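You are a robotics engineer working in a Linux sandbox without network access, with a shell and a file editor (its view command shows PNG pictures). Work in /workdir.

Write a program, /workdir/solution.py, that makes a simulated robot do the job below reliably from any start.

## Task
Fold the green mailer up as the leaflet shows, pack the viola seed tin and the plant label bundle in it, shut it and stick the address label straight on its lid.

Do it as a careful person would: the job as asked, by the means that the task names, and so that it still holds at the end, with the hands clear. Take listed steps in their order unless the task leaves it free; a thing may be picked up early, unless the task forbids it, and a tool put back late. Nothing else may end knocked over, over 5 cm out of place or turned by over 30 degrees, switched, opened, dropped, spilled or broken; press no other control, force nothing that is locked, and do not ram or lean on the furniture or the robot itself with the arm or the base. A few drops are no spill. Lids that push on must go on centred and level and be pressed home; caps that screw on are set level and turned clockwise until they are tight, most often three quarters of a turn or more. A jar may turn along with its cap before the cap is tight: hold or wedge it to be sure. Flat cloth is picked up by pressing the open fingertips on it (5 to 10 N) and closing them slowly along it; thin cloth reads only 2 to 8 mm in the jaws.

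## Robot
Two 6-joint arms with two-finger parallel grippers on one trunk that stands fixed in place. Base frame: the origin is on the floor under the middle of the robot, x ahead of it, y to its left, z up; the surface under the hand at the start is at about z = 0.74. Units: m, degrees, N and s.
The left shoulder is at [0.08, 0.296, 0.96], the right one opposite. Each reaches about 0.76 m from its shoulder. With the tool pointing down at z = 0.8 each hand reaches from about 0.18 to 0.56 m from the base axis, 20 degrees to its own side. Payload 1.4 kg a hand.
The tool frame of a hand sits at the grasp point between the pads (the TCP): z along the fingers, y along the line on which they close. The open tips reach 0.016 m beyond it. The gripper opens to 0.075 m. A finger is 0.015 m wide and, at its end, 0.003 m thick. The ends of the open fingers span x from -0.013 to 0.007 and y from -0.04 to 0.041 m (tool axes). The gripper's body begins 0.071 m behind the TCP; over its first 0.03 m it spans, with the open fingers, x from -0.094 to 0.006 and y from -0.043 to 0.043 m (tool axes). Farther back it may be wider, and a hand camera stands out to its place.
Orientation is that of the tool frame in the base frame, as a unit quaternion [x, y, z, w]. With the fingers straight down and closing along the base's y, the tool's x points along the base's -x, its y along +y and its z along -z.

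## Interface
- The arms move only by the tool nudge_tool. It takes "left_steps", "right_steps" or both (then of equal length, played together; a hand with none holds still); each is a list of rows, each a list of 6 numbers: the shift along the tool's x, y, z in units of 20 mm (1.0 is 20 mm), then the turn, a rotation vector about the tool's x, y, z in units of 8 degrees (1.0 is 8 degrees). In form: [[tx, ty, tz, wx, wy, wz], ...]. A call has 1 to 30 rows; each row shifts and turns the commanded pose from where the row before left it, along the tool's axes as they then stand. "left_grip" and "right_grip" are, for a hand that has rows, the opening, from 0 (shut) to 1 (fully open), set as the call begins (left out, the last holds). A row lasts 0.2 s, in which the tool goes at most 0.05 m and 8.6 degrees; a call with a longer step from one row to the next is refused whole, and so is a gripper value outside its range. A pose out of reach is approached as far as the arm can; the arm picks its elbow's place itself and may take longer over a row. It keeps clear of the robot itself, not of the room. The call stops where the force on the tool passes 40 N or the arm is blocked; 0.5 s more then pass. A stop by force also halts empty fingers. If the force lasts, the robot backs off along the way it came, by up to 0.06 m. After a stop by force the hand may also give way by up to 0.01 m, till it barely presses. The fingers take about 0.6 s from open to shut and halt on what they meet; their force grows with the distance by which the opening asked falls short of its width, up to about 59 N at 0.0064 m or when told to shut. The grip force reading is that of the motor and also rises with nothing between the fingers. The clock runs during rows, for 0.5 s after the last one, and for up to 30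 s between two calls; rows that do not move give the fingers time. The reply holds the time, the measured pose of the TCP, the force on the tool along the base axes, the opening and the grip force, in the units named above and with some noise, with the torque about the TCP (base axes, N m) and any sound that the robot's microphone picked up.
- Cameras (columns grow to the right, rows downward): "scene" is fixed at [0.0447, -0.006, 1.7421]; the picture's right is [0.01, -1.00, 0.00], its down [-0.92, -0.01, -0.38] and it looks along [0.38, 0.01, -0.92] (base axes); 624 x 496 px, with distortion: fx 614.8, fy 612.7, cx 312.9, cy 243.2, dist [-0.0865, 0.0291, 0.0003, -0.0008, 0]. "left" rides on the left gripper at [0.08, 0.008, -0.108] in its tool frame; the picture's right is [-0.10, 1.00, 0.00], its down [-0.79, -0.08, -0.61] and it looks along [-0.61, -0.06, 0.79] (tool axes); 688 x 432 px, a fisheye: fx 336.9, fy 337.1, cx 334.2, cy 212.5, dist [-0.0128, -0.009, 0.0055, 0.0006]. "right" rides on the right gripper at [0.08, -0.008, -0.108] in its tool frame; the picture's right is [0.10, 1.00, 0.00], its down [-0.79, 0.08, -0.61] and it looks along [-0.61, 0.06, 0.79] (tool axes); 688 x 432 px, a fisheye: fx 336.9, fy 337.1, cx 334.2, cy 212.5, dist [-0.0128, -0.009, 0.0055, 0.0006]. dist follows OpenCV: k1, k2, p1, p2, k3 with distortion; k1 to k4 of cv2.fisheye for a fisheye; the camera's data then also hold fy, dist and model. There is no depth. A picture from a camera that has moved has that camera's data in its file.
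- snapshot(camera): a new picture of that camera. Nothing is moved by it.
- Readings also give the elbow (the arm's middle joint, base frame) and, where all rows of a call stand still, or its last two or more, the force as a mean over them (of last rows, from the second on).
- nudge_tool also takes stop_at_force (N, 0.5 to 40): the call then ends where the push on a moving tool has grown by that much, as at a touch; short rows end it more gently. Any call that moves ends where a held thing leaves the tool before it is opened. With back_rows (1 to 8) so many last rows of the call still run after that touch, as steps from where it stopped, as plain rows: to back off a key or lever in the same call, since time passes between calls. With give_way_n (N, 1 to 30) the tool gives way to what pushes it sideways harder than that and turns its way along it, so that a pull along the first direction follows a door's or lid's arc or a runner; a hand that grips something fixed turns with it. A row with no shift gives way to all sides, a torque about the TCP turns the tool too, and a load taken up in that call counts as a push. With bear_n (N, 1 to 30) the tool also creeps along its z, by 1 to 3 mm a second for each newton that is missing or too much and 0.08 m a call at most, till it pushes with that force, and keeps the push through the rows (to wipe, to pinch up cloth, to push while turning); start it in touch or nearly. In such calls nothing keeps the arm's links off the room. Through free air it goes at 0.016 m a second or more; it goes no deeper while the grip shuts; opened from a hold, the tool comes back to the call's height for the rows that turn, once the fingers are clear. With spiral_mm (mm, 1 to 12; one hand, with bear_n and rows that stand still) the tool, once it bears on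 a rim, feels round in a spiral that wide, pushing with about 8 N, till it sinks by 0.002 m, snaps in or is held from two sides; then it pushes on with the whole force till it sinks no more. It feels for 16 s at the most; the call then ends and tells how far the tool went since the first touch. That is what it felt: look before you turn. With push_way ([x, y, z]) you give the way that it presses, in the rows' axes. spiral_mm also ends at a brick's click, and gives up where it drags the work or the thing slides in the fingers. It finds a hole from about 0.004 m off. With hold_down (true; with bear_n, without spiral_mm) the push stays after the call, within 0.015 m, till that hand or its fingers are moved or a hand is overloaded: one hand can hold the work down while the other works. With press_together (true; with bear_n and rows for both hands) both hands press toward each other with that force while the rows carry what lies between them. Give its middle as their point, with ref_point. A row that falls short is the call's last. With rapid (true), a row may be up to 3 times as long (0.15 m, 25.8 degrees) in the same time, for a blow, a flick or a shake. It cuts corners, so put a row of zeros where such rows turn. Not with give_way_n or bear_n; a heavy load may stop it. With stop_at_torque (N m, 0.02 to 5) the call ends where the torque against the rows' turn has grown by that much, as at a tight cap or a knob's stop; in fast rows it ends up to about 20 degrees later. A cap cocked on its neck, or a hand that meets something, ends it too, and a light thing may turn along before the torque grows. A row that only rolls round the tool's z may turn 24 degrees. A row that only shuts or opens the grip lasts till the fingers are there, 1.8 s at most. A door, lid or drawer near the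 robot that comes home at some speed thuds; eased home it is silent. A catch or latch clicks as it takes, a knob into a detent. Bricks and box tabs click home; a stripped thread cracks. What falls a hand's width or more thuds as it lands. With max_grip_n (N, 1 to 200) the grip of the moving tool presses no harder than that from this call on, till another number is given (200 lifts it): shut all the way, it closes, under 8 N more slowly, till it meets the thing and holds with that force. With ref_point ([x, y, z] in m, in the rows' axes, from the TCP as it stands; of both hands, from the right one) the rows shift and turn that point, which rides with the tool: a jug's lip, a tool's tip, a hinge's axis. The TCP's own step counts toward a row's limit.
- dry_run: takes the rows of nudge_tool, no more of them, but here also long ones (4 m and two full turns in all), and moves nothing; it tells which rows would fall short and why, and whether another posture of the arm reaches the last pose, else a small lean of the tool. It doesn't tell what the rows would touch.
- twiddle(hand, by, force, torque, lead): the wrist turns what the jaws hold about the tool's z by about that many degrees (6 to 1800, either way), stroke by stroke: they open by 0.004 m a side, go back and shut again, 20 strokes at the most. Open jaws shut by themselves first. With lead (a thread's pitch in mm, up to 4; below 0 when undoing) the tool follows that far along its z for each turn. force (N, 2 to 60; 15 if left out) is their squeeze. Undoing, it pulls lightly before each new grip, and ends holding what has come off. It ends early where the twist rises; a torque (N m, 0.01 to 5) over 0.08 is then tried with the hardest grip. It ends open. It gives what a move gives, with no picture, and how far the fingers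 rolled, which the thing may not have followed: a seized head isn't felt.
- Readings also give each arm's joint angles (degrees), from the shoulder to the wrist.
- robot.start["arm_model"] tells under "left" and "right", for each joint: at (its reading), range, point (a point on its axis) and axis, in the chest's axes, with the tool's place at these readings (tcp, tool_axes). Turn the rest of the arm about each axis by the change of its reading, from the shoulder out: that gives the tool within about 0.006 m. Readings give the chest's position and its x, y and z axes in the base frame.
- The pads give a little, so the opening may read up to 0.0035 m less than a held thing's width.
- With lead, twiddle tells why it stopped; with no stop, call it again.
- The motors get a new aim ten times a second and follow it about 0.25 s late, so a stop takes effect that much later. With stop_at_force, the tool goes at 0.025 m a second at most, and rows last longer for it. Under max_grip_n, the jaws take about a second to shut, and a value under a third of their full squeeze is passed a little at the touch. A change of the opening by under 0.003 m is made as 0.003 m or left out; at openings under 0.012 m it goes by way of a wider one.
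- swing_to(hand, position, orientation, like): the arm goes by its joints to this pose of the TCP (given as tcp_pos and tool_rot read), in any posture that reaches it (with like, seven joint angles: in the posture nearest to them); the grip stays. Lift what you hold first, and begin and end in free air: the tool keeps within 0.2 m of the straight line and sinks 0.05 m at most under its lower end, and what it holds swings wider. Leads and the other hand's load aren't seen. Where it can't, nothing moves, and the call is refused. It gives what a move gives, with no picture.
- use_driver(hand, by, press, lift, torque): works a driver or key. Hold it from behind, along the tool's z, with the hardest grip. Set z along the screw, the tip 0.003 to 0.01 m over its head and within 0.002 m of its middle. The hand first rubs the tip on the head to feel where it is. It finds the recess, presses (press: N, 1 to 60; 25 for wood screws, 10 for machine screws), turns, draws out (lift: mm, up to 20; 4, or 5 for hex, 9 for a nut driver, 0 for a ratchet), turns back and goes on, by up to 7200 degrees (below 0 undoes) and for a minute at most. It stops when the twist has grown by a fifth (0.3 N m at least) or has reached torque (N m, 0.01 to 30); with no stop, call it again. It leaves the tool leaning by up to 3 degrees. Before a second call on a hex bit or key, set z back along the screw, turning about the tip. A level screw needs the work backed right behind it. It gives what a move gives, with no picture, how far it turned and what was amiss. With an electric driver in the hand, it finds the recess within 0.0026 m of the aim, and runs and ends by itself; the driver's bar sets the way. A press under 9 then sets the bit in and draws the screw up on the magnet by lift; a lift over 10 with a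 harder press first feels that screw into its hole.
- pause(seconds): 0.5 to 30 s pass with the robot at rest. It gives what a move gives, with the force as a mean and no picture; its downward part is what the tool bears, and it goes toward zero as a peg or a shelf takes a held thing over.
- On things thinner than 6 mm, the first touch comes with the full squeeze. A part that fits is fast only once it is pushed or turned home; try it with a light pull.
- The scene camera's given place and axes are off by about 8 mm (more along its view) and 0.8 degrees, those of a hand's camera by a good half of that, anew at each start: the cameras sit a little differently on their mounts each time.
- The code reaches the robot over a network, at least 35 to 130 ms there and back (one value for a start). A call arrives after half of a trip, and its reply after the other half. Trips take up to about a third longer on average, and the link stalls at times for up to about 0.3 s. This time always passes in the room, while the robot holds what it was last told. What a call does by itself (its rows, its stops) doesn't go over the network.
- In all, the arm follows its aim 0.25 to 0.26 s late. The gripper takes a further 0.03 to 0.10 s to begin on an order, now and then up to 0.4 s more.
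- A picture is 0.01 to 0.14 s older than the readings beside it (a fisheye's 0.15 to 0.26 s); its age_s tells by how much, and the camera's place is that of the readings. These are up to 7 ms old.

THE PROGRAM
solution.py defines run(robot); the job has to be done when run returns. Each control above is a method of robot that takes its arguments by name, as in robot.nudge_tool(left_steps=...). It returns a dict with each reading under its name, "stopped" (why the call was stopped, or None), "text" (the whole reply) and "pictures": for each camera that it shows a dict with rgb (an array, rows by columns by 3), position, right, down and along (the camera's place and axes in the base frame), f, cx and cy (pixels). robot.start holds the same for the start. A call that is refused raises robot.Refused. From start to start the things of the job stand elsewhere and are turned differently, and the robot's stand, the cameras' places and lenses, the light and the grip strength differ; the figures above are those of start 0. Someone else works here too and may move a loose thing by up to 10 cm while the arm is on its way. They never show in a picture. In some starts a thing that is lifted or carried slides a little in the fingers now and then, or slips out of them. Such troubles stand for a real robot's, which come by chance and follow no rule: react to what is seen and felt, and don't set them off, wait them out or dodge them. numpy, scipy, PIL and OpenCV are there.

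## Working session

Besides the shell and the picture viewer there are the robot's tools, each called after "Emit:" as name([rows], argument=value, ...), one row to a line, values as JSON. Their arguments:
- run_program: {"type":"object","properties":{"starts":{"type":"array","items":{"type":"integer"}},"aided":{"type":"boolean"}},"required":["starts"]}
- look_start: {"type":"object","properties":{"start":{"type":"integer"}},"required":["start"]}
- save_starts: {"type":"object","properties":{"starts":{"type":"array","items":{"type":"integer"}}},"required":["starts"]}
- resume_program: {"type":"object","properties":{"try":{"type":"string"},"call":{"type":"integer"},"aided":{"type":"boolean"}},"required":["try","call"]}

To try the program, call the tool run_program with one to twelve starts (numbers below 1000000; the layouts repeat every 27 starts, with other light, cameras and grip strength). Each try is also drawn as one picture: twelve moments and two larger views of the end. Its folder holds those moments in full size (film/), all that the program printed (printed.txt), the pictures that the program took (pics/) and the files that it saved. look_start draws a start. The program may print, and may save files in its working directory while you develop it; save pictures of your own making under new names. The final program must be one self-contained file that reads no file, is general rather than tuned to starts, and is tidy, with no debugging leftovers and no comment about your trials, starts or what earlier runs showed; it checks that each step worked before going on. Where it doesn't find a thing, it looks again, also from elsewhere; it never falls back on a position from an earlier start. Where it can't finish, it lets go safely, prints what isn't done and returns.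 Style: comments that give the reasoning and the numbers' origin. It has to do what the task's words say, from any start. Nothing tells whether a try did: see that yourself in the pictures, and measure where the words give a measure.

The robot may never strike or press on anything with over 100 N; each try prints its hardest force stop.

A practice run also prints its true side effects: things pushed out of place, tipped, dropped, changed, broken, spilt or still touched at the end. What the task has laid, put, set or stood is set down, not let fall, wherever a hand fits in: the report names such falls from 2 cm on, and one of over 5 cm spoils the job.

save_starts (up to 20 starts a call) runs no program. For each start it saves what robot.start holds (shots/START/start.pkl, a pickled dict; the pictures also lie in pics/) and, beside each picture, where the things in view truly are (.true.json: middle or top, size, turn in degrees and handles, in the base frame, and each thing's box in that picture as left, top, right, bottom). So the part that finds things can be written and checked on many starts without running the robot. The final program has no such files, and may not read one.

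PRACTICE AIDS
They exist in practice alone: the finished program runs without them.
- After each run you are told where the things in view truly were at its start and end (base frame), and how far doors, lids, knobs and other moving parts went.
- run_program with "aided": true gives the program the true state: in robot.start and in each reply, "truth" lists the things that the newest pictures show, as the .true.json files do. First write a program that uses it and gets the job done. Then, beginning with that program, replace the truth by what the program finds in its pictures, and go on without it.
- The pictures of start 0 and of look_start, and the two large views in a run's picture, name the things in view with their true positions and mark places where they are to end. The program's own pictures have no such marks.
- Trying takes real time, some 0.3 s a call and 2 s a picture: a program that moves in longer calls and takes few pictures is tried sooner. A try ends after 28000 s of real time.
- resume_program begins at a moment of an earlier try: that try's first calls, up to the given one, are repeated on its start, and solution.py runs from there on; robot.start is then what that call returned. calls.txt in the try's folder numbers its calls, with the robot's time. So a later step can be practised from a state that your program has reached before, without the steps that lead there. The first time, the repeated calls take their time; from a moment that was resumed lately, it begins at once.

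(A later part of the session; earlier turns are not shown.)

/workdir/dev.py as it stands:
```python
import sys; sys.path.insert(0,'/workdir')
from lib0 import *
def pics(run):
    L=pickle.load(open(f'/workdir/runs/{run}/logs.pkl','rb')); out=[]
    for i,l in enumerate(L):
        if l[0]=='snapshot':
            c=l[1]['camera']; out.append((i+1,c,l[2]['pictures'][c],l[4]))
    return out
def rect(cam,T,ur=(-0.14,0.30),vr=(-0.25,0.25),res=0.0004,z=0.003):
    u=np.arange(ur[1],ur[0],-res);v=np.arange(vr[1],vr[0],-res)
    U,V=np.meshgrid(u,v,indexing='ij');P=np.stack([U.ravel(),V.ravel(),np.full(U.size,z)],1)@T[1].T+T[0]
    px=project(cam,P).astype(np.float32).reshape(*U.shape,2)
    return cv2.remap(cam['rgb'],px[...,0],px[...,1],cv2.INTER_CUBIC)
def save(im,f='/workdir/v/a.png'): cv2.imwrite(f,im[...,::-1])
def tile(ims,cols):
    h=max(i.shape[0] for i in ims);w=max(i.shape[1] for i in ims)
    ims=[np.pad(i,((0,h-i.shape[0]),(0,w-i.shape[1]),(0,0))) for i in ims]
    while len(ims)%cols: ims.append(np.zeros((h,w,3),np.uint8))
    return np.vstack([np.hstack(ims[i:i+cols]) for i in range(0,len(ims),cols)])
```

```bash
cd /workdir && cat src/A_job.py; cat w2.py pc.py fm.py
```

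```text
# ---------------------------------------------------------------------------- the whole job

NOMINAL = (400, 0, 0)
POSE_TICKS = np.arange(260, 471, 10), np.arange(-195, 196, 15), np.arange(-36, 37, 4)
POSES, POSE_SHAPE = grid(*POSE_TICKS), tuple(map(len, POSE_TICKS))
# The room wanted at each joint's ends, and how much a degree less counts. A straight elbow has no
# reach left for a push; a wrist at its end merely holds the hand askew, which does no harm up to 30 degrees.
EASY_LOW, EASY_HIGH = JOINT_LOW + np.radians([5, 5, 25, 5, 5, 0]), JOINT_HIGH - np.radians([5, 5, 3, 5, 5, 0])
JOINT_WEIGHT = vec(1, 1, 0.35, 0.5, 0.5, 0.15)


def placed(points, poses):
    """Points of the mailer at its nominal pose, with the mailer at each of these poses."""
    axes = Rotation.from_euler('z', poses[:, 2:], degrees=True).as_matrix()
    return (points - flat_frame(*NOMINAL)[0]) @ axes.transpose(0, 2, 1) + (poses * [1, 1, 0] + TABLE_Z * Z)[:, None]


def thinned(rows, step):
    """One row from each cell of that size."""
    return np.unique(np.rint(rows / step), axis=0, return_index=True)[1]


def cell_of(poses):
    cells = np.rint((poses - POSES[0]) / [ticks[1] - ticks[0] for ticks in POSE_TICKS]).astype(int)
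    return np.ravel_multi_index(np.moveaxis(cells, -1, 0), POSE_SHAPE, mode='clip')


def steps_from(pose, free):
    """How many cells away each pose is, going through free ones only."""
    steps = np.full(POSE_SHAPE, np.inf)
    steps.flat[cell_of(pose)] = 0
    for _ in range(60):
        steps = np.minimum(steps, np.where(free.reshape(POSE_SHAPE), ndimage.minimum_filter(steps, 3) + 1, np.inf))
    return steps.ravel()


class Rehearsal(Labeller):
    """Goes through a step without the robot, to tell what it would be like with the mailer elsewhere."""

    def __init__(self, job, step, *arguments):
        self.__dict__.update(job.__dict__)
        self.left, self.right = self.arms = copy(job.left), copy(job.right)
        self.mailer, self.notes = Mailer(NOMINAL, job.mailer.angles), {arm: [] for arm in self.arms}
        self.card = [self.mailer.dots()]
        self.move({arm: [READY._replace(push=0)] for arm in self.arms}, gap=OPEN / 2)
        step(self, *[getattr(self, a.name) if isinstance(a, Arm) else a for a in arguments])

    def move(self, paths, frame=None, tip=TIP, gap=None, **_):
        for arm, steps in paths.items():
            arm.gap = arm.gap if gap is None else gap
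            for step in steps:
                end, tool, arm.push = arm.goal(step, frame or self.mailer.frame, arm.mirror @ tip)
                arm.aim = tcp, _ = end - tool @ arm.mirror @ tip, tool
                arm.q = arm.joints_for(tcp, tool)
                fingers = [[x, side * (arm.gap / 2 + y), z, r] for x, y, z, r in FINGER_BALLS for side in (-1, 1)]
                balls = np.vstack([fingers, HAND_BALLS])
                balls[:, :3] = tcp + balls[:, :3] @ tool.T
                self.notes[arm].append((tcp, tool, balls, chest_guards(*arm.command(arm.q, arm.push, arm.mirror @ tip))))

    def look(self, *_):
        self.mailer, self.expected = self.mailer.with_angles(**self.expected), {}
        self.card.append(self.mailer.dots())

    def picture(self, camera):
        pass

    def sight_at(self, *_):
        return Sighting(1, None, np.zeros(3), 0)

    def press_side(self, arm):
        pass

    def call(self, control, **arguments):
        pass

    def check(self, ok, complaint):
        pass

    def costs(self, poses, reaching_in=False):
        """For each pose, the sum of the squares of what is lacking in reach and in room."""
        if len(poses) > 600:  # in batches, to spare memory
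            return np.concatenate([self.costs(part, reaching_in) for part in np.array_split(poses, 20)])
        card, elbow_room = np.vstack(self.card), 55 * reaching_in
        card = card[thinned(card, 22)]
        lacks = [0.5 * (22 + elbow_room - self.room.clearance(placed(card, poses), elbow_room).min(1)),
                 0.5 * (10 + self.room.lookup(self.room.outside, placed(self.mailer.edges[0, :4, 0], poses)).max(1))]
        turns, standing = Rotation.from_euler('z', poses[:, 2:], degrees=True).as_matrix(), KDTree(self.card[0])
        for arm, notes in self.notes.items():
            tcps, tools, balls, guards = map(np.array, zip(*notes))
            some = thinned(np.c_[tcps, 150 * tools.reshape(-1, 9)], 30)
            hand = placed(tcps[some], poses), turns[:, None] @ tools[some]
            q, motor = arm.joints_for(*hand), arm.motor(*hand)
            beyond = np.degrees(np.maximum(EASY_LOW - q, q - EASY_HIGH)).max(1)
            lacks += list((JOINT_WEIGHT * beyond + 0.5 * np.maximum(beyond - 32, 0)).T)
            lacks.append(0.5 * (14 - arm.chest_room(placed(guards[some].reshape(-1, 3), poses).reshape(len(poses), -1, 4, 3)).min(1)))
            balls = balls.reshape(-1, 4)
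            balls = balls[thinned(balls, 16)]
            lacks.append(0.5 * (10 - (self.room.clearance(placed(balls[:, :3], poses)) - balls[:, 3]).min(1)))
            lacks.append(0.5 * (10 + MOTOR_RADIUS - self.room.clearance(motor).min(1)))
            # Where the motor stands depends on the way to the shoulder, so it may meet the upright lid.
            beside_lid = (motor - (poses * [1, 1, 0] + TABLE_Z * Z)[:, None]) @ turns + self.mailer.frame[0]
            lacks.append(0.5 * (4 + 11 * reaching_in + MOTOR_RADIUS - standing.query(beside_lid, distance_upper_bound=50)[0].min(1)))
            pressing = balls[balls[:, 2] < TABLE_Z + 12, :3]
            lacks.append(0.5 * (15 + self.room.lookup(self.room.outside, placed(pressing, poses)).max(1, initial=-99)))
        self.lacks = np.maximum(lacks, 0)
        return (self.lacks ** 2).sum(0)


class Job(Labeller):

    def __init__(self, robot):
        super().__init__(robot)
        self.done = []

    def place_for(self, step, options, reaching_in=False):
        """Shift the mailer to where that step has reach and room enough, unless it has so here.
        options are the arguments that the step may be given, each with a cost of its own; the best
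        of them is returned."""
        for thing in self.loose:
            self.notice(thing, self.pictures, 130)
        self.room.update(self.pictures)
        needs, costs = [(Rehearsal(self, step, *option), extra) for option, extra in options.items()], None
        for patience in (9, 30, 80, np.inf):  # each further shift has to be worth more
            staying = [need.costs(self.mailer.pose[None], reaching_in)[0] + extra for need, extra in needs]
            self.planned(needs[np.argmin(staying)][0], self.mailer.pose, reaching_in)
            if min(staying) < patience:
                break
            if costs is None:  # a shift misses by about a cell, so the neighbours count too
                costs = np.min([ndimage.uniform_filter(need.costs(POSES, reaching_in).reshape(POSE_SHAPE), 3) + extra
                                for need, extra in needs], 0).ravel()
            if not self.shift(costs, min(staying) - patience):
                break
        return list(options)[np.argmin(staying)]

    def shift(self, costs, limit):
        """To the pose that costs least, round what is in the way; not if that costs over the limit."""
        ways = self.ways_to_shift()
        trials = [Rehearsal(self, *way, vec(*NOMINAL)) for way in ways]
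        at_end = np.array([trial.costs(POSES) for trial in trials])
        card = trials[0].card[0][thinned(trials[0].card[0], 22)]
        room = self.room.clearance(placed(card, POSES)).min(1)
        free = room >= min(18, room[cell_of(self.mailer.pose)])
        away = steps_from(self.mailer.pose, free)
        costs = costs + at_end.min(0) / 2 + (away / 9) ** 2 + norm((POSES - NOMINAL) / (40, 60, 16)) ** 2
        goal = POSES[costs.argmin()]
        if costs.min() > limit + 3:
            return False
        to_go = steps_from(goal, free) + norm((POSES - goal) / (100, 100, 30))
        for _ in range(3):
            here = self.mailer.pose
            straight = free[cell_of(here + np.linspace(0.15, 1, 12)[:, None, None] * (POSES - here))].all(0)
            efforts = at_end + [trial.costs(here[None]) for trial in trials]
            best = np.where(straight, to_go + np.sqrt(at_end.min(0)) / 10, np.inf).argmin()
            self.planned(None, POSES[best], goal)
            way, *how = ways[efforts[:, best].argmin()]
            way(self, *how, POSES[best])
            if to_go[best] < 2:
                break
        return True

    def planned(self, *_):
        pass

    def report(self, text):
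        print(text)

    def room_at(self, arm, step):
        centres, radii = arm.balls(arm.joints_at(step, self.mailer.frame))
        return (self.room.clearance(centres) - radii).min()

    def withdraw(self):
        """Take the push out, let go of the card and draw the hands back along their fingers, then
        out to the sides. A hand that cannot go yet tries again once the other has gone."""
        for arm in self.arms:
            arm.resync(arm.sent)
        for arm in 2 * sorted(self.arms, key=lambda arm: arm is self.carrier()):
            try:
                self.move({hand: [To(rows=4)] for hand in self.arms})
                point, turn = arm.local(arm.aim, self.mailer.frame, TIP)
                if point[2] < 100 or point[1] < 150 and point[2] < 230:
                    ways = [To(point - back * turn[:, 2] + up * Z) for back, up in ((70, 10), (50, 40), (30, 70))]
                    self.go(arm, To(rows=2), max(ways, key=lambda way: min(15, self.room_at(arm, way))), stride=12,
                            gap=None if arm is self.carrier() else min(OPEN, arm.gap + 14))
                u, v, z = self.at(arm)
                self.go(arm, To(vec(u, max(v, READY.point[1]), max(z, 100))))
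            except Trouble as trouble:
                self.report(f'While backing off: {trouble}.')
                arm.resync(arm.sent)

    def back_off(self):
        """After a mishap the creases may be anywhere, so it takes a good look."""
        if self.room is None:
            return self.park(*self.arms)
        self.withdraw()
        for arm in self.arms:
            self.settle(arm)
        self.look(*self.side_views(*[arm for arm in self.arms if arm is not self.carrier()]), unsure=True)

    def give_up(self):
        if self.room is not None:
            self.withdraw()
            if self.carrier():
                self.put_back()
        self.park(*self.arms)

    def attempt(self, title, step, options, tries=5):
        for count in range(tries):
            try:
                if count:
                    self.back_off()
                if step in (Job.survey, Job.pack, Job.label):  # these see to the mailer's place themselves
                    step(self, *next(iter(options)))
                else:
                    step(self, *self.place_for(step, options))
                self.done.append(title)
                return
            except Trouble as trouble:
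                self.report(f'While trying to {title}: {trouble}.')
        raise Trouble(f'{tries} tries to {title} failed')

    def steps(self):
        """Each with the arguments that it may be given: where there is a choice, either hand."""
        left, right = {(self.left,): 0}, {(self.right,): 0}
        either, now = {**left, **right}, {arm: self.angles(arm) for arm in self.arms}
        open_sides = {(arm,): 0 for arm in self.arms if arm.own('outer') not in self.locked}
        begun = {(arm,): 0 for arm, in open_sides if now[arm]['top'] + now[arm]['inner'] > 12}
        # A wing that was prised up is flattened again by the hand that folds the back wall by it.
        by_wing = {(arm,): 40 * (now[self.other(arm)]['wing'] > 12) for arm in self.arms}
        return [('find everything', Job.survey, {(): 0}),
                ('lift the back wall', Job.lift_back_wall, by_wing),
                ('fold the back wall', Job.overfold_back_wall, by_wing),
                ('fold the front wall', Job.fold_front_wall, either),
                ('fold the right ears', Job.fold_ears, right),
                ('fold the left ears', Job.fold_ears, left),
                ('fold one side wall', Job.fold_side, begun or open_sides),
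                ('fold the other side wall', Job.fold_side, open_sides),
                ('pack the seed tin', Job.pack, {(TIN,): 0}),
                ('pack the label bundle', Job.pack, {(BUNDLE,): 0}),
                ('fold the tuck flap', Job.fold_tuck, either),
                ('fold the left wing', Job.fold_wing, left),
                ('fold the right wing', Job.fold_wing, right),
                ('shut the lid', Job.shut, either),
                ('stick on the label', Job.label, {(): 0})]

    def finish(self):
        try:
            while len(self.done) < len(self.steps()):
                self.attempt(*self.steps()[len(self.done)])
            print('The mailer is folded, packed, shut and labelled.')
        except (Trouble, ArithmeticError, ValueError, cv2.error) as trouble:
            print(f'Giving up: {trouble}. Not done:', ', '.join(title for title, *_ in self.steps() if title not in self.done))
            with suppress(Trouble):
                self.give_up()


def run(robot):
    Job(robot).finish()
import pickle,sys,numpy as np
run,a,b=sys.argv[1],int(sys.argv[2]),int(sys.argv[3])
import glob
L=pickle.load(open(glob.glob(f'runs/{run}*')[0]+'/logs.pkl','rb'))
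for name,k,r,n in L:
    if a<=n<=b and name!='snapshot':
        print(n,name,{x:(len(v) if 'steps' in x else np.round(v,2)) for x,v in k.items() if x not in('position','orientation','hand')},'L',r['left_force'],'R',r['right_force'],[round(x) for x in r['left_joint angles']],[round(x) for x in r['right_joint angles']],(r['stopped'] or '')[:30])
"pc.py run:n[:cam] ... tile the program's pictures of log call n (or the last before), cropped about the mailer"
import sys,glob,re,os,pickle
from dev import *
ims=[]
for a in sys.argv[1:]:
    r,n,*c=a.split(':');c=c[0] if c else 'scene'
    d=glob.glob(f'/workdir/runs/{r}*')[0];fs=sorted(glob.glob(f'{d}/pics/*_{c}.png'),key=lambda f:int(os.path.basename(f).split('_')[0]))
    ns=[m for name,k,_,m in pickle.load(open(d+'/logs.pkl','rb')) if name=='snapshot' and k['camera']==c]
    fs=fs[-len(ns):];i=max(i for i,m in enumerate(ns) if m<=int(n));im=cv2.imread(fs[i])[...,::-1];print(ns[i],os.path.basename(fs[i]),end='; ')
    ims.append(cv2.resize(im[90:450,110:530],None,fx=1.3,fy=1.3,interpolation=cv2.INTER_CUBIC) if c=='scene' else cv2.resize(im,(546,343)))
save(tile(ims,min(3,len(ims))))
"fm.py run:film-index ...: tile film frames"
import sys,glob
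from dev import *
ims=[]
for a in sys.argv[1:]:
    r,i=a.split(':');d=glob.glob(f'/workdir/runs/{r}')[0];ims.append(cv2.imread(sorted(glob.glob(d+'/film/*.png'))[int(i)])[:,70:570,::-1])
save(tile(ims,3))
```

```bash
cd /workdir && cat src/4_rig.py src/5_watch.py; ls runs/115_start43*/film | head -20; python w2.py 115_start43 284 318
```

```text
# ---------------------------------------------------------------------------- moving and looking

class Rig:
    """The two arms and three cameras, and what is known of the mailer."""

    def __init__(self, robot):
        self.robot = robot
        self.left, self.right = self.arms = Arm('left', robot.start), Arm('right', robot.start)
        self.scene_error = np.zeros(6)
        self.table_colours = {}
        self.mailer = Mailer((0, 0, 0))
        self.sounds = ''

    def call(self, control, **arguments):
        try:
            reply = getattr(self.robot, control)(**arguments)
        except self.robot.Refused as refusal:
            raise Trouble(f'{control} was refused: {refusal}') from refusal
        if 'left_tcp_pos' in reply:
            for arm in self.arms:
                arm.read(reply)
            self.sounds += ' '.join(re.findall('heard: (.*)', reply['text'])) + ' '
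        return reply

    def other(self, arm):
        return self.right if arm is self.left else self.left

    def settle(self, arm):
        """Rows are relative, so the robot's command has to be known: this sets it to where the hand is."""
        arm.resync()
        self.call('swing_to', hand=arm.name, position=(arm.sent[0] / 1000).tolist(),
                  orientation=Rotation.from_matrix(arm.sent[1]).as_quat().tolist())

    def move(self, paths, frame=None, tip=TIP, stride=20, gap=None, squeeze=200, still=0):
        """Play a path for one arm or for both, in the mailer's frame unless another is given."""
        plans = {arm: arm.plan(steps or [To()], frame or self.mailer.frame, tip, stride) for arm, steps in paths.items()}
        length = max(map(len, plans.values())) + still
        queue = [{arm: plan[min(i, len(plan) - 1)] for arm, plan in plans.items()} for i in range(length)]
        options = {} if gap is None else {arm.name + '_grip': gap / OPEN for arm in paths}
        # Lifting the limit on the squeeze while opening jerks what is held, so it is only set to close.
        if gap is not None and all(gap <= max(arm.gap, 0) for arm in paths):
            options['max_grip_n'] = squeeze
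        stops = 0
        while queue:
            rows, sources, poses = self.rows_for(queue)
            reply = self.call('nudge_tool', **options, **{arm.name + '_steps': rows[arm] for arm in rows})
            if reply['stopped']:
                stops += 1
                row = self.after_stop(reply['stopped'], stops)
                # A stop takes the push out of both hands, so both are sent their commands again.
                queue = [{**{arm: arm.sent for arm in self.arms}, **entry} for entry in queue[sources[min(row, len(sources)) - 1]:]]
                for arm in self.arms:
                    arm.sent = arm.reading
            else:
                queue, options = queue[sources[self.rows_done(reply['text'], poses) - 1] + 1:], {}

    def after_stop(self, reason, stops):
        """The row to go on from, if the stop was harmless: card that only shifted in the jaws, a single
        jolt to the hand that holds the mailer, or a hand that counts as blocked by what it is meant to push."""
        where = re.search(r'row (\d+) \((left|right) hand\): the (held|force|arm)', reason)
        if where:
            arm = getattr(self, where.group(2))
            harmless = {'held': arm.gap > 0.8 and stops < 5, 'force': arm.push[2] < -10 and stops < 2,
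                        'arm': arm.push.any() and stops < 2}
            if harmless[where.group(3)]:
                return int(where.group(1))
        for arm in self.arms:
            arm.resync()
        raise Trouble('a move ' + reason.split(';')[0])

    def rows_done(self, text, poses):
        """A row that falls short ends the call, and the command stays where that row got to. With
        the soft joints' long way to a push, a little short only means a little less force."""
        shortfalls = re.findall(r'(left|right) hand out of reach.*?row (\d+).*?short by ([\d.]+) m', text)
        done = min([int(row) for _, row, _ in shortfalls] + [len(commands) - 1 for commands in poses.values()])
        for arm, commands in poses.items():
            short = sum(1000 * float(metres) for name, _, metres in shortfalls if name == arm.name)
            (tcp0, tool0), (tcp1, tool1) = commands[done - 1:done + 1]
            share = max(0, 1 - short / (norm(tcp1 - tcp0) + 1e-9))
            arm.sent = tcp0 + share * (tcp1 - tcp0), tool0 @ rotation(share * rotvec_of(tool0.T @ tool1))
        if any(float(metres) > 0.025 for _, _, metres in shortfalls):
            raise Trouble('a move fell short')
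        return done

    @staticmethod
    def rows_for(queue):
        """As much of the queue as fits in one call: the rows, the entry that each comes from, and
        the commanded poses before and after each."""
        rows, sources, poses = {arm: [] for arm in queue[0]}, [], {arm: [arm.sent] for arm in queue[0]}
        for i, entry in enumerate(queue):
            changes = {arm: (tcp - arm.sent[0], rotvec_of(arm.sent[1].T @ tool)) for arm, (tcp, tool) in entry.items()}
            # A row may go 50 mm and 8.6 degrees, and a call may have 30 rows.
            count = 1 + int(max(max(norm(shift) / 49, np.degrees(norm(turn)) / 8.5) for shift, turn in changes.values()))
            if len(sources) + count > 30:
                break
            for arm, (shift, turn) in changes.items():
                for _ in range(count):
                    tcp, tool = poses[arm][-1]
                    rows[arm].append((np.r_[shift @ tool / 20, np.degrees(turn) / 8] / count).tolist())
                    poses[arm].append((tcp + shift / count, tool @ rotation(turn / count)))
                arm.sent = entry[arm]
            sources += [i] * count
        return rows, sources, poses

    def go(self, arm, *steps, **options):
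        self.move({arm: steps}, **options)

    def check(self, ok, complaint):
        if not ok:
            raise Trouble(complaint)

    def pinch(self, arm, squeeze, *steps, between=(1, 6.5), frame=None):
        """Shut the jaws, which takes a second under a limit. One layer of card reads 2 to 3.5 mm."""
        self.go(arm, *steps, frame=frame, gap=0, squeeze=squeeze, still=2 if steps else 5)
        if arm.gap > between[1]:  # from wide open it takes longer
            self.wait(1)
        self.mark('pinched')
        self.check(between[0] < arm.gap < between[1], f'the {arm.name} jaws shut on {arm.gap:.1f} mm')

    def hold_still(self, arm, seconds):
        """Give the crease in these jaws time to set."""
        self.mark('top')
        self.check(arm.gap > 1, f'the card slipped from the {arm.name} jaws')
        self.wait(seconds)

    def wait(self, seconds):
        self.call('pause', seconds=seconds)

    def mark(self, tag):
        pass

    def at(self, arm, tip=TIP, frame=None):
        """Where the fingertips are, in the arm's own mirrored frame."""
        return arm.local(arm.true_pose(arm.q), frame or self.mailer.frame, tip)[0]

    def aimed_at(self, arm, tip=TIP, frame=None):
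        return arm.local(arm.aim, frame or self.mailer.frame, tip)[0]

    def picture(self, camera, shot=None):
        picture = Picture(shot or self.call('snapshot', camera=camera)['pictures'][camera], self.table_colours.get(camera))
        picture.arm = {arm.name: arm for arm in self.arms}.get(camera)
        self.place_camera(picture)
        return picture

    def camera_of(self, picture, errors):
        if picture.arm:
            return picture.arm.true_camera(picture.arm.joints_of(picture), errors)
        return picture.told[0] + errors[:3], rotation(errors[3:]) @ picture.told[1]

    def place_camera(self, picture):
        picture.eye, picture.axes = self.camera_of(picture, picture.arm.errors if picture.arm else self.scene_error)

    # ------------------------------------------------------------------------ calibration

    def park(self, *arms):
        """Out to the side and above everything on the table."""
        self.move({arm: [To(vec(260, 340, 190), leaning(5, 0))] for arm in arms}, frame=flat_frame(0, 0, 0), stride=45)

    def find_blank(self):
        """From the scene camera, and once more with the arms out of its way if that is unclear."""
        for attempt in range(3):
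            try:
                picture = self.picture('scene')
                poses = grid(np.arange(180, 580, 14), np.arange(-320, 321, 14), np.arange(-55, 56, 5))
                mailer, score = search_pose(Mailer((0, 0, 0)), [picture], poses)
                if score > 0.45:
                    self.mailer = fit_mailer(mailer, [picture], (20, 20, 8), {}, (0.1, 0.01), (20, 12, 8, 5, 3), True).mailer
                    return picture
            except Trouble:
                pass
            self.move({arm: [To(vec(260 - 60 * attempt, 380 + 50 * attempt, 200), leaning(5, 10))] for arm in self.arms},
                      frame=flat_frame(0, 0, 0), stride=45)
        raise Trouble('the flat mailer was not found')

    def camera_slopes(self, arm, q):
        """How the hand camera's place depends on the calibration's unknowns, each scaled by its spread."""
        eye, axes = arm.true_camera(q)
        moved = [arm.true_camera(q, arm.errors + 0.01 * change) for change in np.diag(Arm.DOUBT)]
        return 100 * np.array([np.r_[e - eye, 250 * rotvec_of(a @ axes.T)] for e, a in moved]).T

    def calibration_postures(self, arm, lens, count=11):
        """Postures that see much of the blank's outline and together tell most about the arm."""
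        rng, (origin, axes) = np.random.default_rng(0), self.mailer.frame
        corners = self.mailer.edges[:, :, 0].reshape(-1, 3)
        corners = corners[norm(corners - origin) > 120]
        candidates = []
        for _ in range(3000):
            tool = leaning(rng.uniform(-10, 45), rng.uniform(-50, 20), rng.uniform(-120, 120))
            tool = axes @ arm.mirror @ tool @ arm.mirror
            q = arm.joints_for(origin + axes @ arm.mirror @ rng.uniform((-60, -30, 110), (130, 130, 170)), tool)
            if tool[2, 2] > -0.6 or leeway(q).min() < 11.5:
                continue
            lens.eye, lens.axes = arm.true_camera(q)
            pixels = lens.pixels(corners)
            # The hand fills the picture's lower part, and the chest plate reaches out to x = 110.
            seen = (abs(pixels[:, 0] - lens.middle[0]) < 290) & (pixels[:, 1] > 20) & (pixels[:, 1] < 300)
            if seen.mean() > 0.6 and min(lens.eye[0], arm.true_pose(q)[0][0] - 130 * tool[0, 2]) > 215 and len(candidates) < 120:
                candidates.append((q, self.camera_slopes(arm, q)))
        chosen, known = [], np.eye(18)
        while candidates and len(chosen) < count:
            q, slopes = candidates.pop(np.argmax([np.linalg.slogdet(known + s.T @ s)[1] for _, s in candidates]))
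            known += slopes.T @ slopes
            chosen.append(q)
        route = [arm.q]
        while chosen:
            route.append(chosen.pop(np.argmin([abs(q - route[-1]).max() for q in chosen])))
        return route[1:]

    def sight(self, picture, doubt):
        """The camera's place in the blank's frame as this picture tells it, and its weights; or None."""
        self.place_camera(picture)
        reaches = [r for r in (40, 30, 20, 14, 10, 7, 5, 3, 2, 2) if r <= 8 * doubt]
        fit = fit_mailer(self.mailer, [picture], (1e-3,) * 3, {}, (4 * doubt, doubt), reaches, True)
        eye, axes = picture.eye + fit.cameras[0, :3], rotation(np.radians(fit.cameras[0, 3:])) @ picture.axes
        match = match_edges(self.mailer, picture, eye, axes)
        fits = (abs(match.gap) < 2 * edge_noise(match, picture))[match.firm]
        if fits.sum() < 120 or fits.mean() < 0.7:
            return None
        # A hand rests about 0.6 mm and 0.15 degrees off any calibration.
        spread = np.linalg.inv(fit.weight[3:, 3:]) + np.diag(np.repeat([0.6, 0.15], 3) ** 2) * (picture.arm is not None)
        origin, turn = self.mailer.frame
        return picture, (eye - origin) @ turn, turn.T @ axes, np.linalg.cholesky(np.linalg.inv(spread)).T

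    def adjust(self, sights):
        """The errors of both arms and of the scene camera, and the blank's pose, that fit all sights."""
        doubt = np.r_[Arm.DOUBT, Arm.DOUBT, np.repeat([10, 0.012], 3), 100, 100, 20]
        slots = {self.left: slice(0, 18), self.right: slice(18, 36), None: slice(36, 42)}
        centre = np.r_[np.zeros(42), self.mailer.pose]
        unknowns = np.r_[self.left.errors, self.right.errors, self.scene_error, self.mailer.pose]

        def miss(sight, values):
            picture, eye, axes, weights = sight
            origin, turn = flat_frame(*values[42:])
            expected = self.camera_of(picture, values[slots[picture.arm]])
            return weights @ np.r_[expected[0] - origin - turn @ eye, np.degrees(rotvec_of(expected[1] @ (turn @ axes).T))]

        for round_ in range(3):
            weight, pull = np.eye(45), (unknowns - centre) / doubt
            for sight in sights:
                now, slope = miss(sight, unknowns), np.zeros((6, 45))
                for k in np.r_[slots[sight[0].arm], 42:45]:
                    slope[:, k] = 1000 * (miss(sight, unknowns + np.eye(45)[k] * doubt / 1000) - now)
                trust = 1 / (1 + now @ now / 30) if round_ else 1
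                weight += trust * slope.T @ slope
                pull += trust * slope.T @ now
            unknowns -= doubt * np.linalg.solve(weight, pull)
        self.left.errors, self.right.errors, self.scene_error = (unknowns[s] for s in slots.values())
        self.mailer = Mailer(unknowns[42:])
        return np.array([norm(miss(sight, unknowns)) for sight in sights])

    def calibrate(self):
        """The hands are some degrees and so a centimetre or two from where they read. The flat
        blank is a target of known shape: each hand looks at it from many postures."""
        for arm in self.arms:
            self.settle(arm)
        for _ in range(3):
            pictures = [self.find_blank()]
            self.table_colours['scene'] = pictures[0].table_colour
            self.park(*self.arms)
            pictures.append(self.picture('scene'))
            sights = list(filter(None, [self.sight(p, 5) for p in pictures]))
            for arm in self.arms:
                lens = Picture(self.robot.start['pictures'][arm.name], np.ones(3))
                for i, q in enumerate(self.calibration_postures(arm, lens)):
                    # By the joints' readings, so that the path does not change as the calibration grows.
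                    arm.aim = arm.true_pose(arm.aim_q)
                    tcp, tool = arm.true_pose(q)
                    self.go(arm, To(arm.mirror @ tcp, arm.mirror @ tool @ arm.mirror), frame=flat_frame(0, 0, 0, 0),
                            tip=0 * TIP, stride=45, gap=OPEN, still=1)
                    pictures.append(self.picture(arm.name))
                    sights += filter(None, [self.sight(pictures[-1], 5)])
                    if i in (0, 3):
                        self.adjust(sights)
                    if i % 4 == 1:  # the arm now hides another part of the table
                        pictures.append(self.picture('scene'))
                self.table_colours[arm.name] = np.median([p.table_colour for p in pictures if p.arm is arm], 0)
                arm.aim = arm.true_pose(arm.aim_q)
                self.park(arm)
                pictures.append(self.picture('scene'))
                self.adjust(sights)
            sights = list(filter(None, [self.sight(p, 1) for p in pictures]))
            misses = self.adjust(sights)
            for arm in self.arms:
                arm.aim = arm.true_pose(arm.aim_q)
            for picture in pictures:
                self.place_camera(picture)
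            # Sights that disagree mean that the blank was moved meanwhile.
            agreeing = [sight[0].arm for sight, miss in zip(sights, misses) if miss < 7]
            if min(map(agreeing.count, self.arms)) >= 8 and agreeing.count(None) >= 3:
                return pictures
        raise Trouble('the arms could not be calibrated on the blank')


# ---------------------------------------------------------------------------- following the mailer

def misfit(mailer, pictures, reach):
    """Counts the edge points farther than about reach from the model, and the model's points on background."""
    total, dots = 0.0, mailer.dots()
    for picture in pictures:
        match = match_edges(mailer, picture, picture.eye, picture.axes)
        squares = (match.gap / np.where(match.firm, reach, 0.6 * reach)) ** 2
        total += np.where(match.firm, 1, 0.4) @ (squares / (1 + squares)) + 2 * picture.lookup(picture.background, dots).sum()
    return total


def explained(mailer, pictures):
    """The share of the outline in all pictures that the model accounts for."""
    matches = [match_edges(mailer, picture, picture.eye, picture.axes) for picture in pictures]
    hits = np.concatenate([(abs(m.gap) < 3 + m.depth / 250)[m.firm] for m in matches])
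    return hits.sum() / max(len(hits), 60)


def refit(before, pictures, expected, locked, unsure=False):
    """Creases just worked on may be anywhere from where they were to beyond where they are
    expected, and after a mishap any crease may be anywhere. They are scanned through that span,
    and then everything is polished together."""
    if unsure:
        expected = {**before.angles, **expected}
    if before.angles['back'] > 45:  # the upright lid sways at any touch, and its end is far out
        expected = {'lid': before.angles['lid'], **expected}
    doubts = {crease: 20 if crease in expected else 4 for crease in CREASES if crease not in locked}
    spans = {crease: (0, 90) if unsure else sorted((before.angles[crease], expected[crease]))
             for crease in doubts if crease in expected}

    def cost(mailer, reach):
        return misfit(mailer, pictures, reach) + sum(abs(mailer.angles[c] - expected[c]) for c in spans) / 10

    def scan(mailer, reach):
        for crease, (low, high) in spans.items():
            tries = [mailer.with_angles(**{crease: angle}) for angle in np.arange(low - 15, high + 25, 6)]
            mailer = min([mailer] + tries, key=lambda m: cost(m, reach))
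        return mailer

    def polish(mailer, reaches):
        mailer = fit_mailer(mailer, pictures, (20, 20, 10), doubts, (0.8, 0.2), reaches).mailer
        # Seen edge-on, a wall could lean inward by any amount, but it never rests beyond upright.
        return mailer.with_angles(**{wall: min(mailer.angles[wall], 92) for wall in ('front', 'back')})

    starts = [before.with_angles(**expected), before][:1 + (len(spans) > 1)]
    rough = [polish(scan(start, 7), (16, 10, 7)) for start in starts]
    return polish(scan(min(rough, key=lambda m: cost(m, 4)), 3.5), (7, 5, 3, 2))


class Watcher(Rig):
    """Keeps the mailer's pose and crease angles up to date."""

    def __init__(self, robot):
        super().__init__(robot)
        self.locked = set()  # creases that can no longer move, or no longer be seen
        self.expected = {}  # creases worked on since the last look, and where they should be now

    def angles(self, arm):
        """The crease angles, with this arm's side under the left side's names."""
        return {name: self.mailer.angles[arm.own(name)] for name in CREASES if not name.endswith('_r')}

    def lock(self, arm, **angles):
        angles = {arm.own(name): angle for name, angle in angles.items()}
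        self.mailer = self.mailer.with_angles(**angles)
        self.locked = self.locked | set(angles)

    def expect(self, arm, **angles):
        self.expected = {**self.expected, **{arm.own(name): angle for name, angle in angles.items()}}

    def look(self, *more, unsure=False):
        """Refit the mailer to new pictures. An arm that pushes bends unread, so its camera is left out."""
        cameras = ['scene'] + [arm.name for arm in self.arms if not arm.push.any()]
        self.pictures = [*map(self.picture, cameras), *more]
        self.mailer, self.expected = self.track(self.pictures, self.expected, unsure), {}

    def confirm(self, arm, *more, **least):
        """Look, and make sure that these creases are folded at least so far."""
        self.look(*more)
        for name, angle in least.items():
            self.check(self.angles(arm)[name] >= angle, f'the crease {arm.own(name)} is at {self.angles(arm)[name]:.0f} degrees')

    def track(self, pictures, expected, unsure):
        mailer = refit(self.mailer, pictures, expected, self.locked, unsure)
        if explained(mailer, pictures) < 0.7:  # it may have been moved: up to 10 cm, and turned
            poses = self.mailer.pose + grid(*[np.arange(-132, 133, 12)] * 2, np.arange(-36, 37, 6))
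            moved = Mailer(search_pose(self.mailer.with_angles(**expected), pictures, poses)[0].pose, self.mailer.angles)
            mailer = min(mailer, refit(moved, pictures, expected, self.locked), key=lambda m: misfit(m, pictures, 4))
        return mailer


00_0s.png
01_656s.png
02_832s.png
03_974s.png
04_1007s.png
05_1028s.png
06_1105s.png
07_1123s.png
08_1133s.png
09_1180s.png
10_1227s.png
11_1238s.png
284 nudge_tool {'right_steps': 6} L [-3.4, -0.5, 20.0] R [-3.6, -2.1, 12.2] [36, 35, 0, 120, -12, 97, 23] [15, 24, 0, 134, -2, 86, 41] 
285 nudge_tool {'right_steps': 4, 'left_steps': 4} L [-5.5, 4.3, 23.3] R [-3.6, -5.4, 10.1] [36, 35, 0, 120, -12, 96, 24] [16, 24, 0, 133, 0, 87, 42] 
286 nudge_tool {'right_steps': 4, 'left_steps': 4} L [-3.7, 4.2, 21.7] R [-3.4, -6.8, 8.0] [36, 35, 0, 120, -12, 96, 24] [16, 24, 0, 132, 0, 87, 42] 
287 nudge_tool {'right_steps': 4, 'left_steps': 4} L [-4.3, 4.2, 22.4] R [-3.3, -8.1, 8.1] [36, 35, 0, 120, -12, 96, 24] [16, 24, 0, 132, 0, 87, 42] 
288 nudge_tool {'right_steps': 4, 'left_steps': 4} L [-4.5, 5.3, 21.0] R [-3.2, -11.4, 7.0] [36, 35, 0, 120, -12, 96, 24] [16, 24, 0, 132, 0, 87, 42] 
290 nudge_tool {'right_steps': 3, 'left_steps': 3} L [-3.4, 7.1, 21.3] R [-4.0, -8.4, 4.7] [36, 35, 0, 120, -12, 96, 24] [16, 24, 0, 132, 0, 87, 42] 
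291 nudge_tool {'right_steps': 13, 'left_steps': 13} L [-3.1, 1.3, 20.8] R [-0.9, -3.5, 1.6] [36, 35, 0, 120, -12, 96, 24] [24, 17, 0, 121, 17, 90, 49] 
293 nudge_tool {'right_steps': 5, 'left_steps': 5} L [-4.4, 2.9, 22.0] R [1.2, 0.0, -1.3] [36, 35, 0, 120, -12, 96, 24] [11, 8, 0, 129, 18, 85, 37] 
296 nudge_tool {'right_grip': np.float64(0.51), 'max_grip_n': np.int64(200), 'right_steps': 13} L [-0.4, -1.2, 1.3] R [-0.7, -0.7, 0.2] [36, 34, 0, 120, -14, 97, 24] [-14, 24, 0, 149, -28, 35, 26] stopped in row 10 (right hand)
297 nudge_tool {'left_steps': 4, 'right_steps': 4} L [-1.0, 0.0, 1.4] R [-2.9, -0.4, 1.3] [36, 34, 0, 120, -13, 97, 24] [-14, 24, 0, 149, -28, 35, 26] 
298 nudge_tool {'left_grip': np.float64(0.74), 'left_steps': 9} L [2.5, -0.3, -0.8] R [-2.5, -0.2, 1.3] [37, 17, 0, 127, -2, 97, 25] [-14, 24, 0, 149, -28, 35, 26] 
299 nudge_tool {'left_steps': 8} L [2.3, 0.0, -0.8] R [-1.5, -0.8, 2.0] [10, 7, 0, 134, 2, 81, 2] [-14, 24, 0, 149, -28, 35, 26] 
300 nudge_tool {'left_steps': 4, 'right_steps': 4} L [0.2, -0.2, 0.3] R [-2.2, -1.0, 1.4] [10, 7, 0, 134, 2, 81, 2] [-14, 24, 0, 149, -28, 35, 26] 
301 nudge_tool {'right_grip': np.float64(0.69), 'right_steps': 9} L [1.2, -1.0, -0.7] R [-1.1, 1.1, -1.1] [9, 7, 0, 134, 2, 81, 2] [-27, 10, 0, 146, 6, 31, 4] 
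302 nudge_tool {'right_steps': 1} L [1.3, 0.2, 0.0] R [-0.2, 0.6, 1.1] [9, 7, 0, 134, 2, 81, 2] [-26, 11, 0, 145, 6, 31, 4] 
303 nudge_tool {'left_steps': 4, 'right_steps': 4} L [1.7, -0.1, 0.5] R [-1.4, 1.0, 0.8] [9, 7, 0, 134, 2, 81, 2] [-26, 11, 0, 145, 6, 31, 4] 
304 nudge_tool {'left_steps': 1} L [1.4, -1.2, 0.0] R [-0.3, 0.9, -0.4] [9, 6, 0, 136, 1, 81, 2] [-26, 11, 0, 145, 6, 31, 4] 
305 nudge_tool {'left_steps': 4, 'right_steps': 4} L [0.6, -0.6, 0.0] R [-0.7, 0.5, 0.8] [9, 6, 0, 136, 1, 81, 2] [-26, 11, 0, 145, 6, 31, 4] 
306 nudge_tool {'right_steps': 1} L [1.3, -0.1, -1.3] R [-1.2, 0.5, 0.7] [9, 6, 0, 136, 1, 81, 2] [-26, 12, 0, 145, 6, 31, 4] 
307 swing_to {} L [0.4, 0.2, -0.1] R [-1.6, 0.5, 1.0] [10, 6, 0, 136, 1, 81, 2] [-26, 12, 0, 145, 6, 31, 4] 
308 swing_to {} L [0.3, -0.2, 0.4] R [-1.6, 0.5, 0.0] [10, 6, 0, 136, 1, 81, 2] [-26, 12, 0, 145, 6, 31, 4] 
309 nudge_tool {'left_steps': 6, 'right_steps': 6} L [-0.9, -0.3, 0.2] R [-1.6, -0.3, -0.5] [2, 29, 0, 94, 47, 62, -6] [9, 10, 0, 123, 30, 70, 22] 
310 nudge_tool {'left_steps': 14, 'right_steps': 14} L [3.6, -0.2, 0.3] R [-0.1, 0.4, -0.4] [10, 25, 0, 80, 72, 63, -90] [18, 9, 0, 103, 57, 67, -60] 
313 nudge_tool {'left_steps': 14, 'right_steps': 14} L [1.6, -0.3, 0.4] R [-0.5, 0.4, 0.4] [2, 29, 0, 95, 47, 62, -6] [9, 10, 0, 123, 30, 70, 22] 
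317 nudge_tool {'left_grip': np.float64(0.0), 'right_grip': np.float64(0.0), 'max_grip_n': np.int64(200), 'left_steps': 16, 'right_steps': 16} L [-1.1, -0.1, 0.9] R [-1.3, -1.6, 1.2] [19, 28, 0, 119, 8, 71, -68] [31, 25, 0, 126, 4, 87, -37] 
318 nudge_tool {'left_steps': 5, 'right_steps': 5} L [-2.0, -0.2, 11.2] R [-1.6, -0.6, 12.8] [19, 32, 0, 120, 4, 72, -68] [31, 29, 0, 127, -3, 86, -37] 
```

```bash
cd /workdir && python pc.py 115_start43:295 115_start43:316 115_start43:366 115_start43:371 115_start43:419 115_start43:419:right && cat src/6_survey.py
```

```text
294 318_scene.png; 314 338_scene.png; 365 390_scene.png; 370 395_scene.png; 418 443_scene.png; 419 444_right.png; # ---------------------------------------------------------------------------- the rest of the table

# patches are the rectangles that one sees from above, outermost first, with their colours. sure
# is the correlation that a clear view of the thing passes and nothing else on the table reaches.
Thing = namedtuple('Thing', 'name length width height sure patches')
TIN = Thing('viola seed tin', 85, 55, 17, 0.66, (
    (105, 75, (0.75, 0.75, 0.78)), (86, 56, (0.65, 0.55, 1.15)), (77, 47, (1.8, 1.85, 1.95)), (66, 24, (1.45, 1.45, 1.65))))
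BUNDLE = Thing('plant label bundle', 120, 22, 16, 0.7, (
    (140, 46, (0.85, 0.85, 0.85)), (112, 23, (1.6, 1.5, 1.28)), (43, 23, (1.3, 1.05, 0.6))))
LABEL = Thing('address label', 85, 60, 75, 0.8, ((105, 100, (0.4, 0.45, 0.55)), (85, 60, (1.5, 1.6, 1.8))))
# Brightness, then two colour differences. These count for more, since shadows leave them alone.
OPPONENTS = np.array([[1, 1, 1], [5, 0, -5], [4, -8, 4]], np.float32).T

Sighting = namedtuple('Sighting', 'score frame shift yaw')  # the last two on the plane that was searched


def ticks(span, step):
    count = int(span / step / 2)
    return step * np.arange(-count, count + 1)


def template(thing, step):
    along, across = (ticks(side, step) for side in thing.patches[0][:2])
    image = np.zeros((len(along), len(across), 3)) + thing.patches[0][2]
    for length, width, colour in thing.patches[1:]:
        cover = np.outer(*(np.clip((side / 2 - abs(t)) / step + 0.5, 0, 1) for side, t in ((length, along), (width, across))))
        image += cover[..., None] * (colour - image)
    return image.astype(np.float32) @ OPPONENTS


def locate(thing, picture, plane, reach):
    """What looks most like the thing, lying on that plane within reach of its origin. By
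    correlation from coarse to fine."""
    colours, (origin, axes), yaw = picture.colours() @ OPPONENTS, plane, 0
    centre = origin + thing.height * axes[:, 2]
    for step, reach, turns in ((3, reach, ticks(180, 8)), (1, 6, ticks(12, 2)), (0.5, 2, ticks(3, 0.3))):
        model, found = template(thing, step), []
        along, across = (ticks(side + 2 * reach, step) for side in thing.patches[0][:2])
        flat = grid(along, across, [0]).reshape(len(along), len(across), 3)
        for turn in yaw + turns:
            points = centre + flat @ (axes @ about(Z, turn)).T
            view = cv2.remap(colours, picture.pixels(points).astype(np.float32), None, cv2.INTER_LINEAR)
            scores = np.nan_to_num(cv2.matchTemplate(view, model, cv2.TM_CCOEFF_NORMED))
            row, column = np.unravel_index(scores.argmax(), scores.shape)
            found.append((scores.max(), turn, points[row + len(model) // 2, column + model.shape[1] // 2]))
        score, yaw, centre = max(found, key=lambda f: f[0])
    centre, yaw = centre - thing.height * axes[:, 2], (yaw + 90) % 180 - 90
    return Sighting(score, (centre, axes @ about(Z, yaw)), (centre - origin) @ axes, yaw)


class Room:
    """A map of the table: its edge, and what stands on it in three classes of height."""

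    STEP = 5
    CELLS = np.stack(np.meshgrid(np.arange(110, 820, STEP), np.arange(-620, 620, STEP), TABLE_Z, indexing='ij'), -1)[:, :, 0]

    def __init__(self, pictures):
        """The pictures show the flat blank, which counts as bare table."""
        self.times_bare = sum(self.shown(picture, picture.table | picture.mailer) for picture in pictures)
        bare = ndimage.binary_opening(sum(self.shown(picture, picture.table) for picture in pictures) >= 2, iterations=4)
        hull = cv2.convexHull(cv2.findNonZero(bare.astype(np.uint8)))
        self.top = cv2.fillConvexPoly(np.zeros(bare.shape, np.uint8), hull, 1) > 0
        self.outside = self.distances(self.top)
        self.places, self.obstacles = {}, {}

    def shown(self, picture, mask):
        """The cells that show within a mask, slivers aside."""
        return picture.lookup(cv2.morphologyEx(mask.astype(np.uint8), cv2.MORPH_OPEN, np.ones((7, 7))), self.CELLS).astype(int)

    def distances(self, inside):
        """From that region to each cell; negative within."""
        if not inside.any():
            return np.full(inside.shape, 1000.0)
        return self.STEP * (ndimage.distance_transform_edt(~inside) - ndimage.distance_transform_edt(inside) - 0.5 + inside)

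    def under(self, thing, length, width, shift=0):
        if thing not in self.places:
            return np.zeros_like(self.top)
        origin, axes = self.places[thing]
        return (abs((self.CELLS - origin) @ axes - shift * X)[..., :2] < (length / 2, width / 2)).all(-1)

    def update(self, pictures):
        self.times_bare += sum(self.shown(picture, picture.table) for picture in pictures)
        covered = ndimage.binary_opening((self.times_bare < 2) & (self.outside < -10), iterations=2)
        # The feeder stands behind and under the label, which sticks to whatever brushes it.
        feeder = self.distances(self.under(LABEL, 130, 122, 37) | self.under(LABEL, LABEL.length + 16, LABEL.width + 16))
        low = covered | self.under(TIN, TIN.length, TIN.width) | self.under(BUNDLE, BUNDLE.length, BUNDLE.width)
        # The table shows again behind what lies flat, but not behind a standing leaflet.
        tall = ndimage.binary_propagation(self.CELLS[..., 0] > 780, mask=covered & (feeder > 35)) & covered
        self.obstacles = {25: self.distances(low), LABEL.height: feeder, 400: self.distances(tall)}

    def lookup(self, field, points):
        cells = np.rint((points[..., :2] - self.CELLS[0, 0, :2]) / self.STEP).astype(int)
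        return field[np.clip(cells[..., 0], 0, len(field) - 1), np.clip(cells[..., 1], 0, field.shape[1] - 1)]

    def clearance(self, points, credit=0):
        """From each point to the nearest obstacle. All but the low ones may be credited with more."""
        fields = self.lookup(np.stack(list(self.obstacles.values()), -1), points)
        heights = np.array(list(self.obstacles))
        return (np.maximum(fields, points[..., 2:] - TABLE_Z - heights + credit) + credit * (heights > 25)).min(-1)


class Surveyor(Watcher):
    """Knows where the loose things lie."""

    def __init__(self, robot):
        super().__init__(robot)
        self.room, self.pictures = None, []
        self.loose = [TIN, BUNDLE, LABEL]

    def hand_for(self, thing):
        return self.right if thing is LABEL else self.left

    def notice(self, thing, pictures, reach=None):
        """Note where the thing is, from the first picture that shows it: within reach of where it
        was, or else anywhere on its hand's side of the table."""
        centre = self.room.places[thing][0] if reach else self.hand_for(thing).mirror @ vec(430, 270, 0)
        for picture in pictures:
            if picture.arm in (None, self.hand_for(thing)):
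                sighting = locate(thing, picture, flat_frame(*centre[:2], 0), reach or 330)
                if sighting.score > thing.sure:
                    self.room.places[thing] = sighting.frame
                    return True
        return False

    def sight_at(self, thing, pictures, point, reach, turn=np.eye(3)):
        """The best sighting on a plane that is given in the mailer's frame."""
        origin, axes = self.mailer.frame
        return max((locate(thing, picture, (origin + axes @ point, axes @ turn), reach) for picture in pictures),
                   key=lambda sighting: sighting.score)

    def search(self, thing):
        """Look from one place after another, high enough to pass over the open lid's wings."""
        arm = self.hand_for(thing)
        for x, y in ((260, 340), (420, 330), (500, 420), (330, 480), (480, 270), (260, 200)):
            self.go(arm, To(vec(x, y, 200), leaning(25 * (x > 400), 0)), frame=flat_frame(0, 0, 0), gap=OPEN, stride=35, still=1)
            if self.notice(thing, [self.picture(arm.name), self.picture('scene')]):
                return
        raise Trouble(f'the {thing.name} was not found')

    def survey(self):
        pictures = self.calibrate()
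        self.room, self.pictures = Room(pictures), pictures[-1:]
        for thing in self.loose:
            if not self.notice(thing, sorted(pictures[::-1], key=lambda picture: picture.fisheye)[:10]):
                self.search(thing)
                self.park(self.hand_for(thing))
        self.room.update(self.pictures)

    def hover(self, thing, approach):
        """Bring the hand over the thing and look again just before touching it: it may have been moved."""
        arm = self.hand_for(thing)
        for _ in range(4):
            origin, axes = self.room.places[thing]
            approach((origin, axes))
            if not self.notice(thing, [self.picture(arm.name)], 140):
                self.search(thing)
            elif norm(self.room.places[thing][0] - origin) < 15 and abs(self.room.places[thing][1][:, 0] @ axes[:, 1]) < 0.17:
                new = self.room.places[thing]
                return new[0], new[1] @ about(Z, 180 * (new[1][:, 0] @ axes[:, 0] < 0))
        raise Trouble(f'the {thing.name} could not be made out from close by')
```

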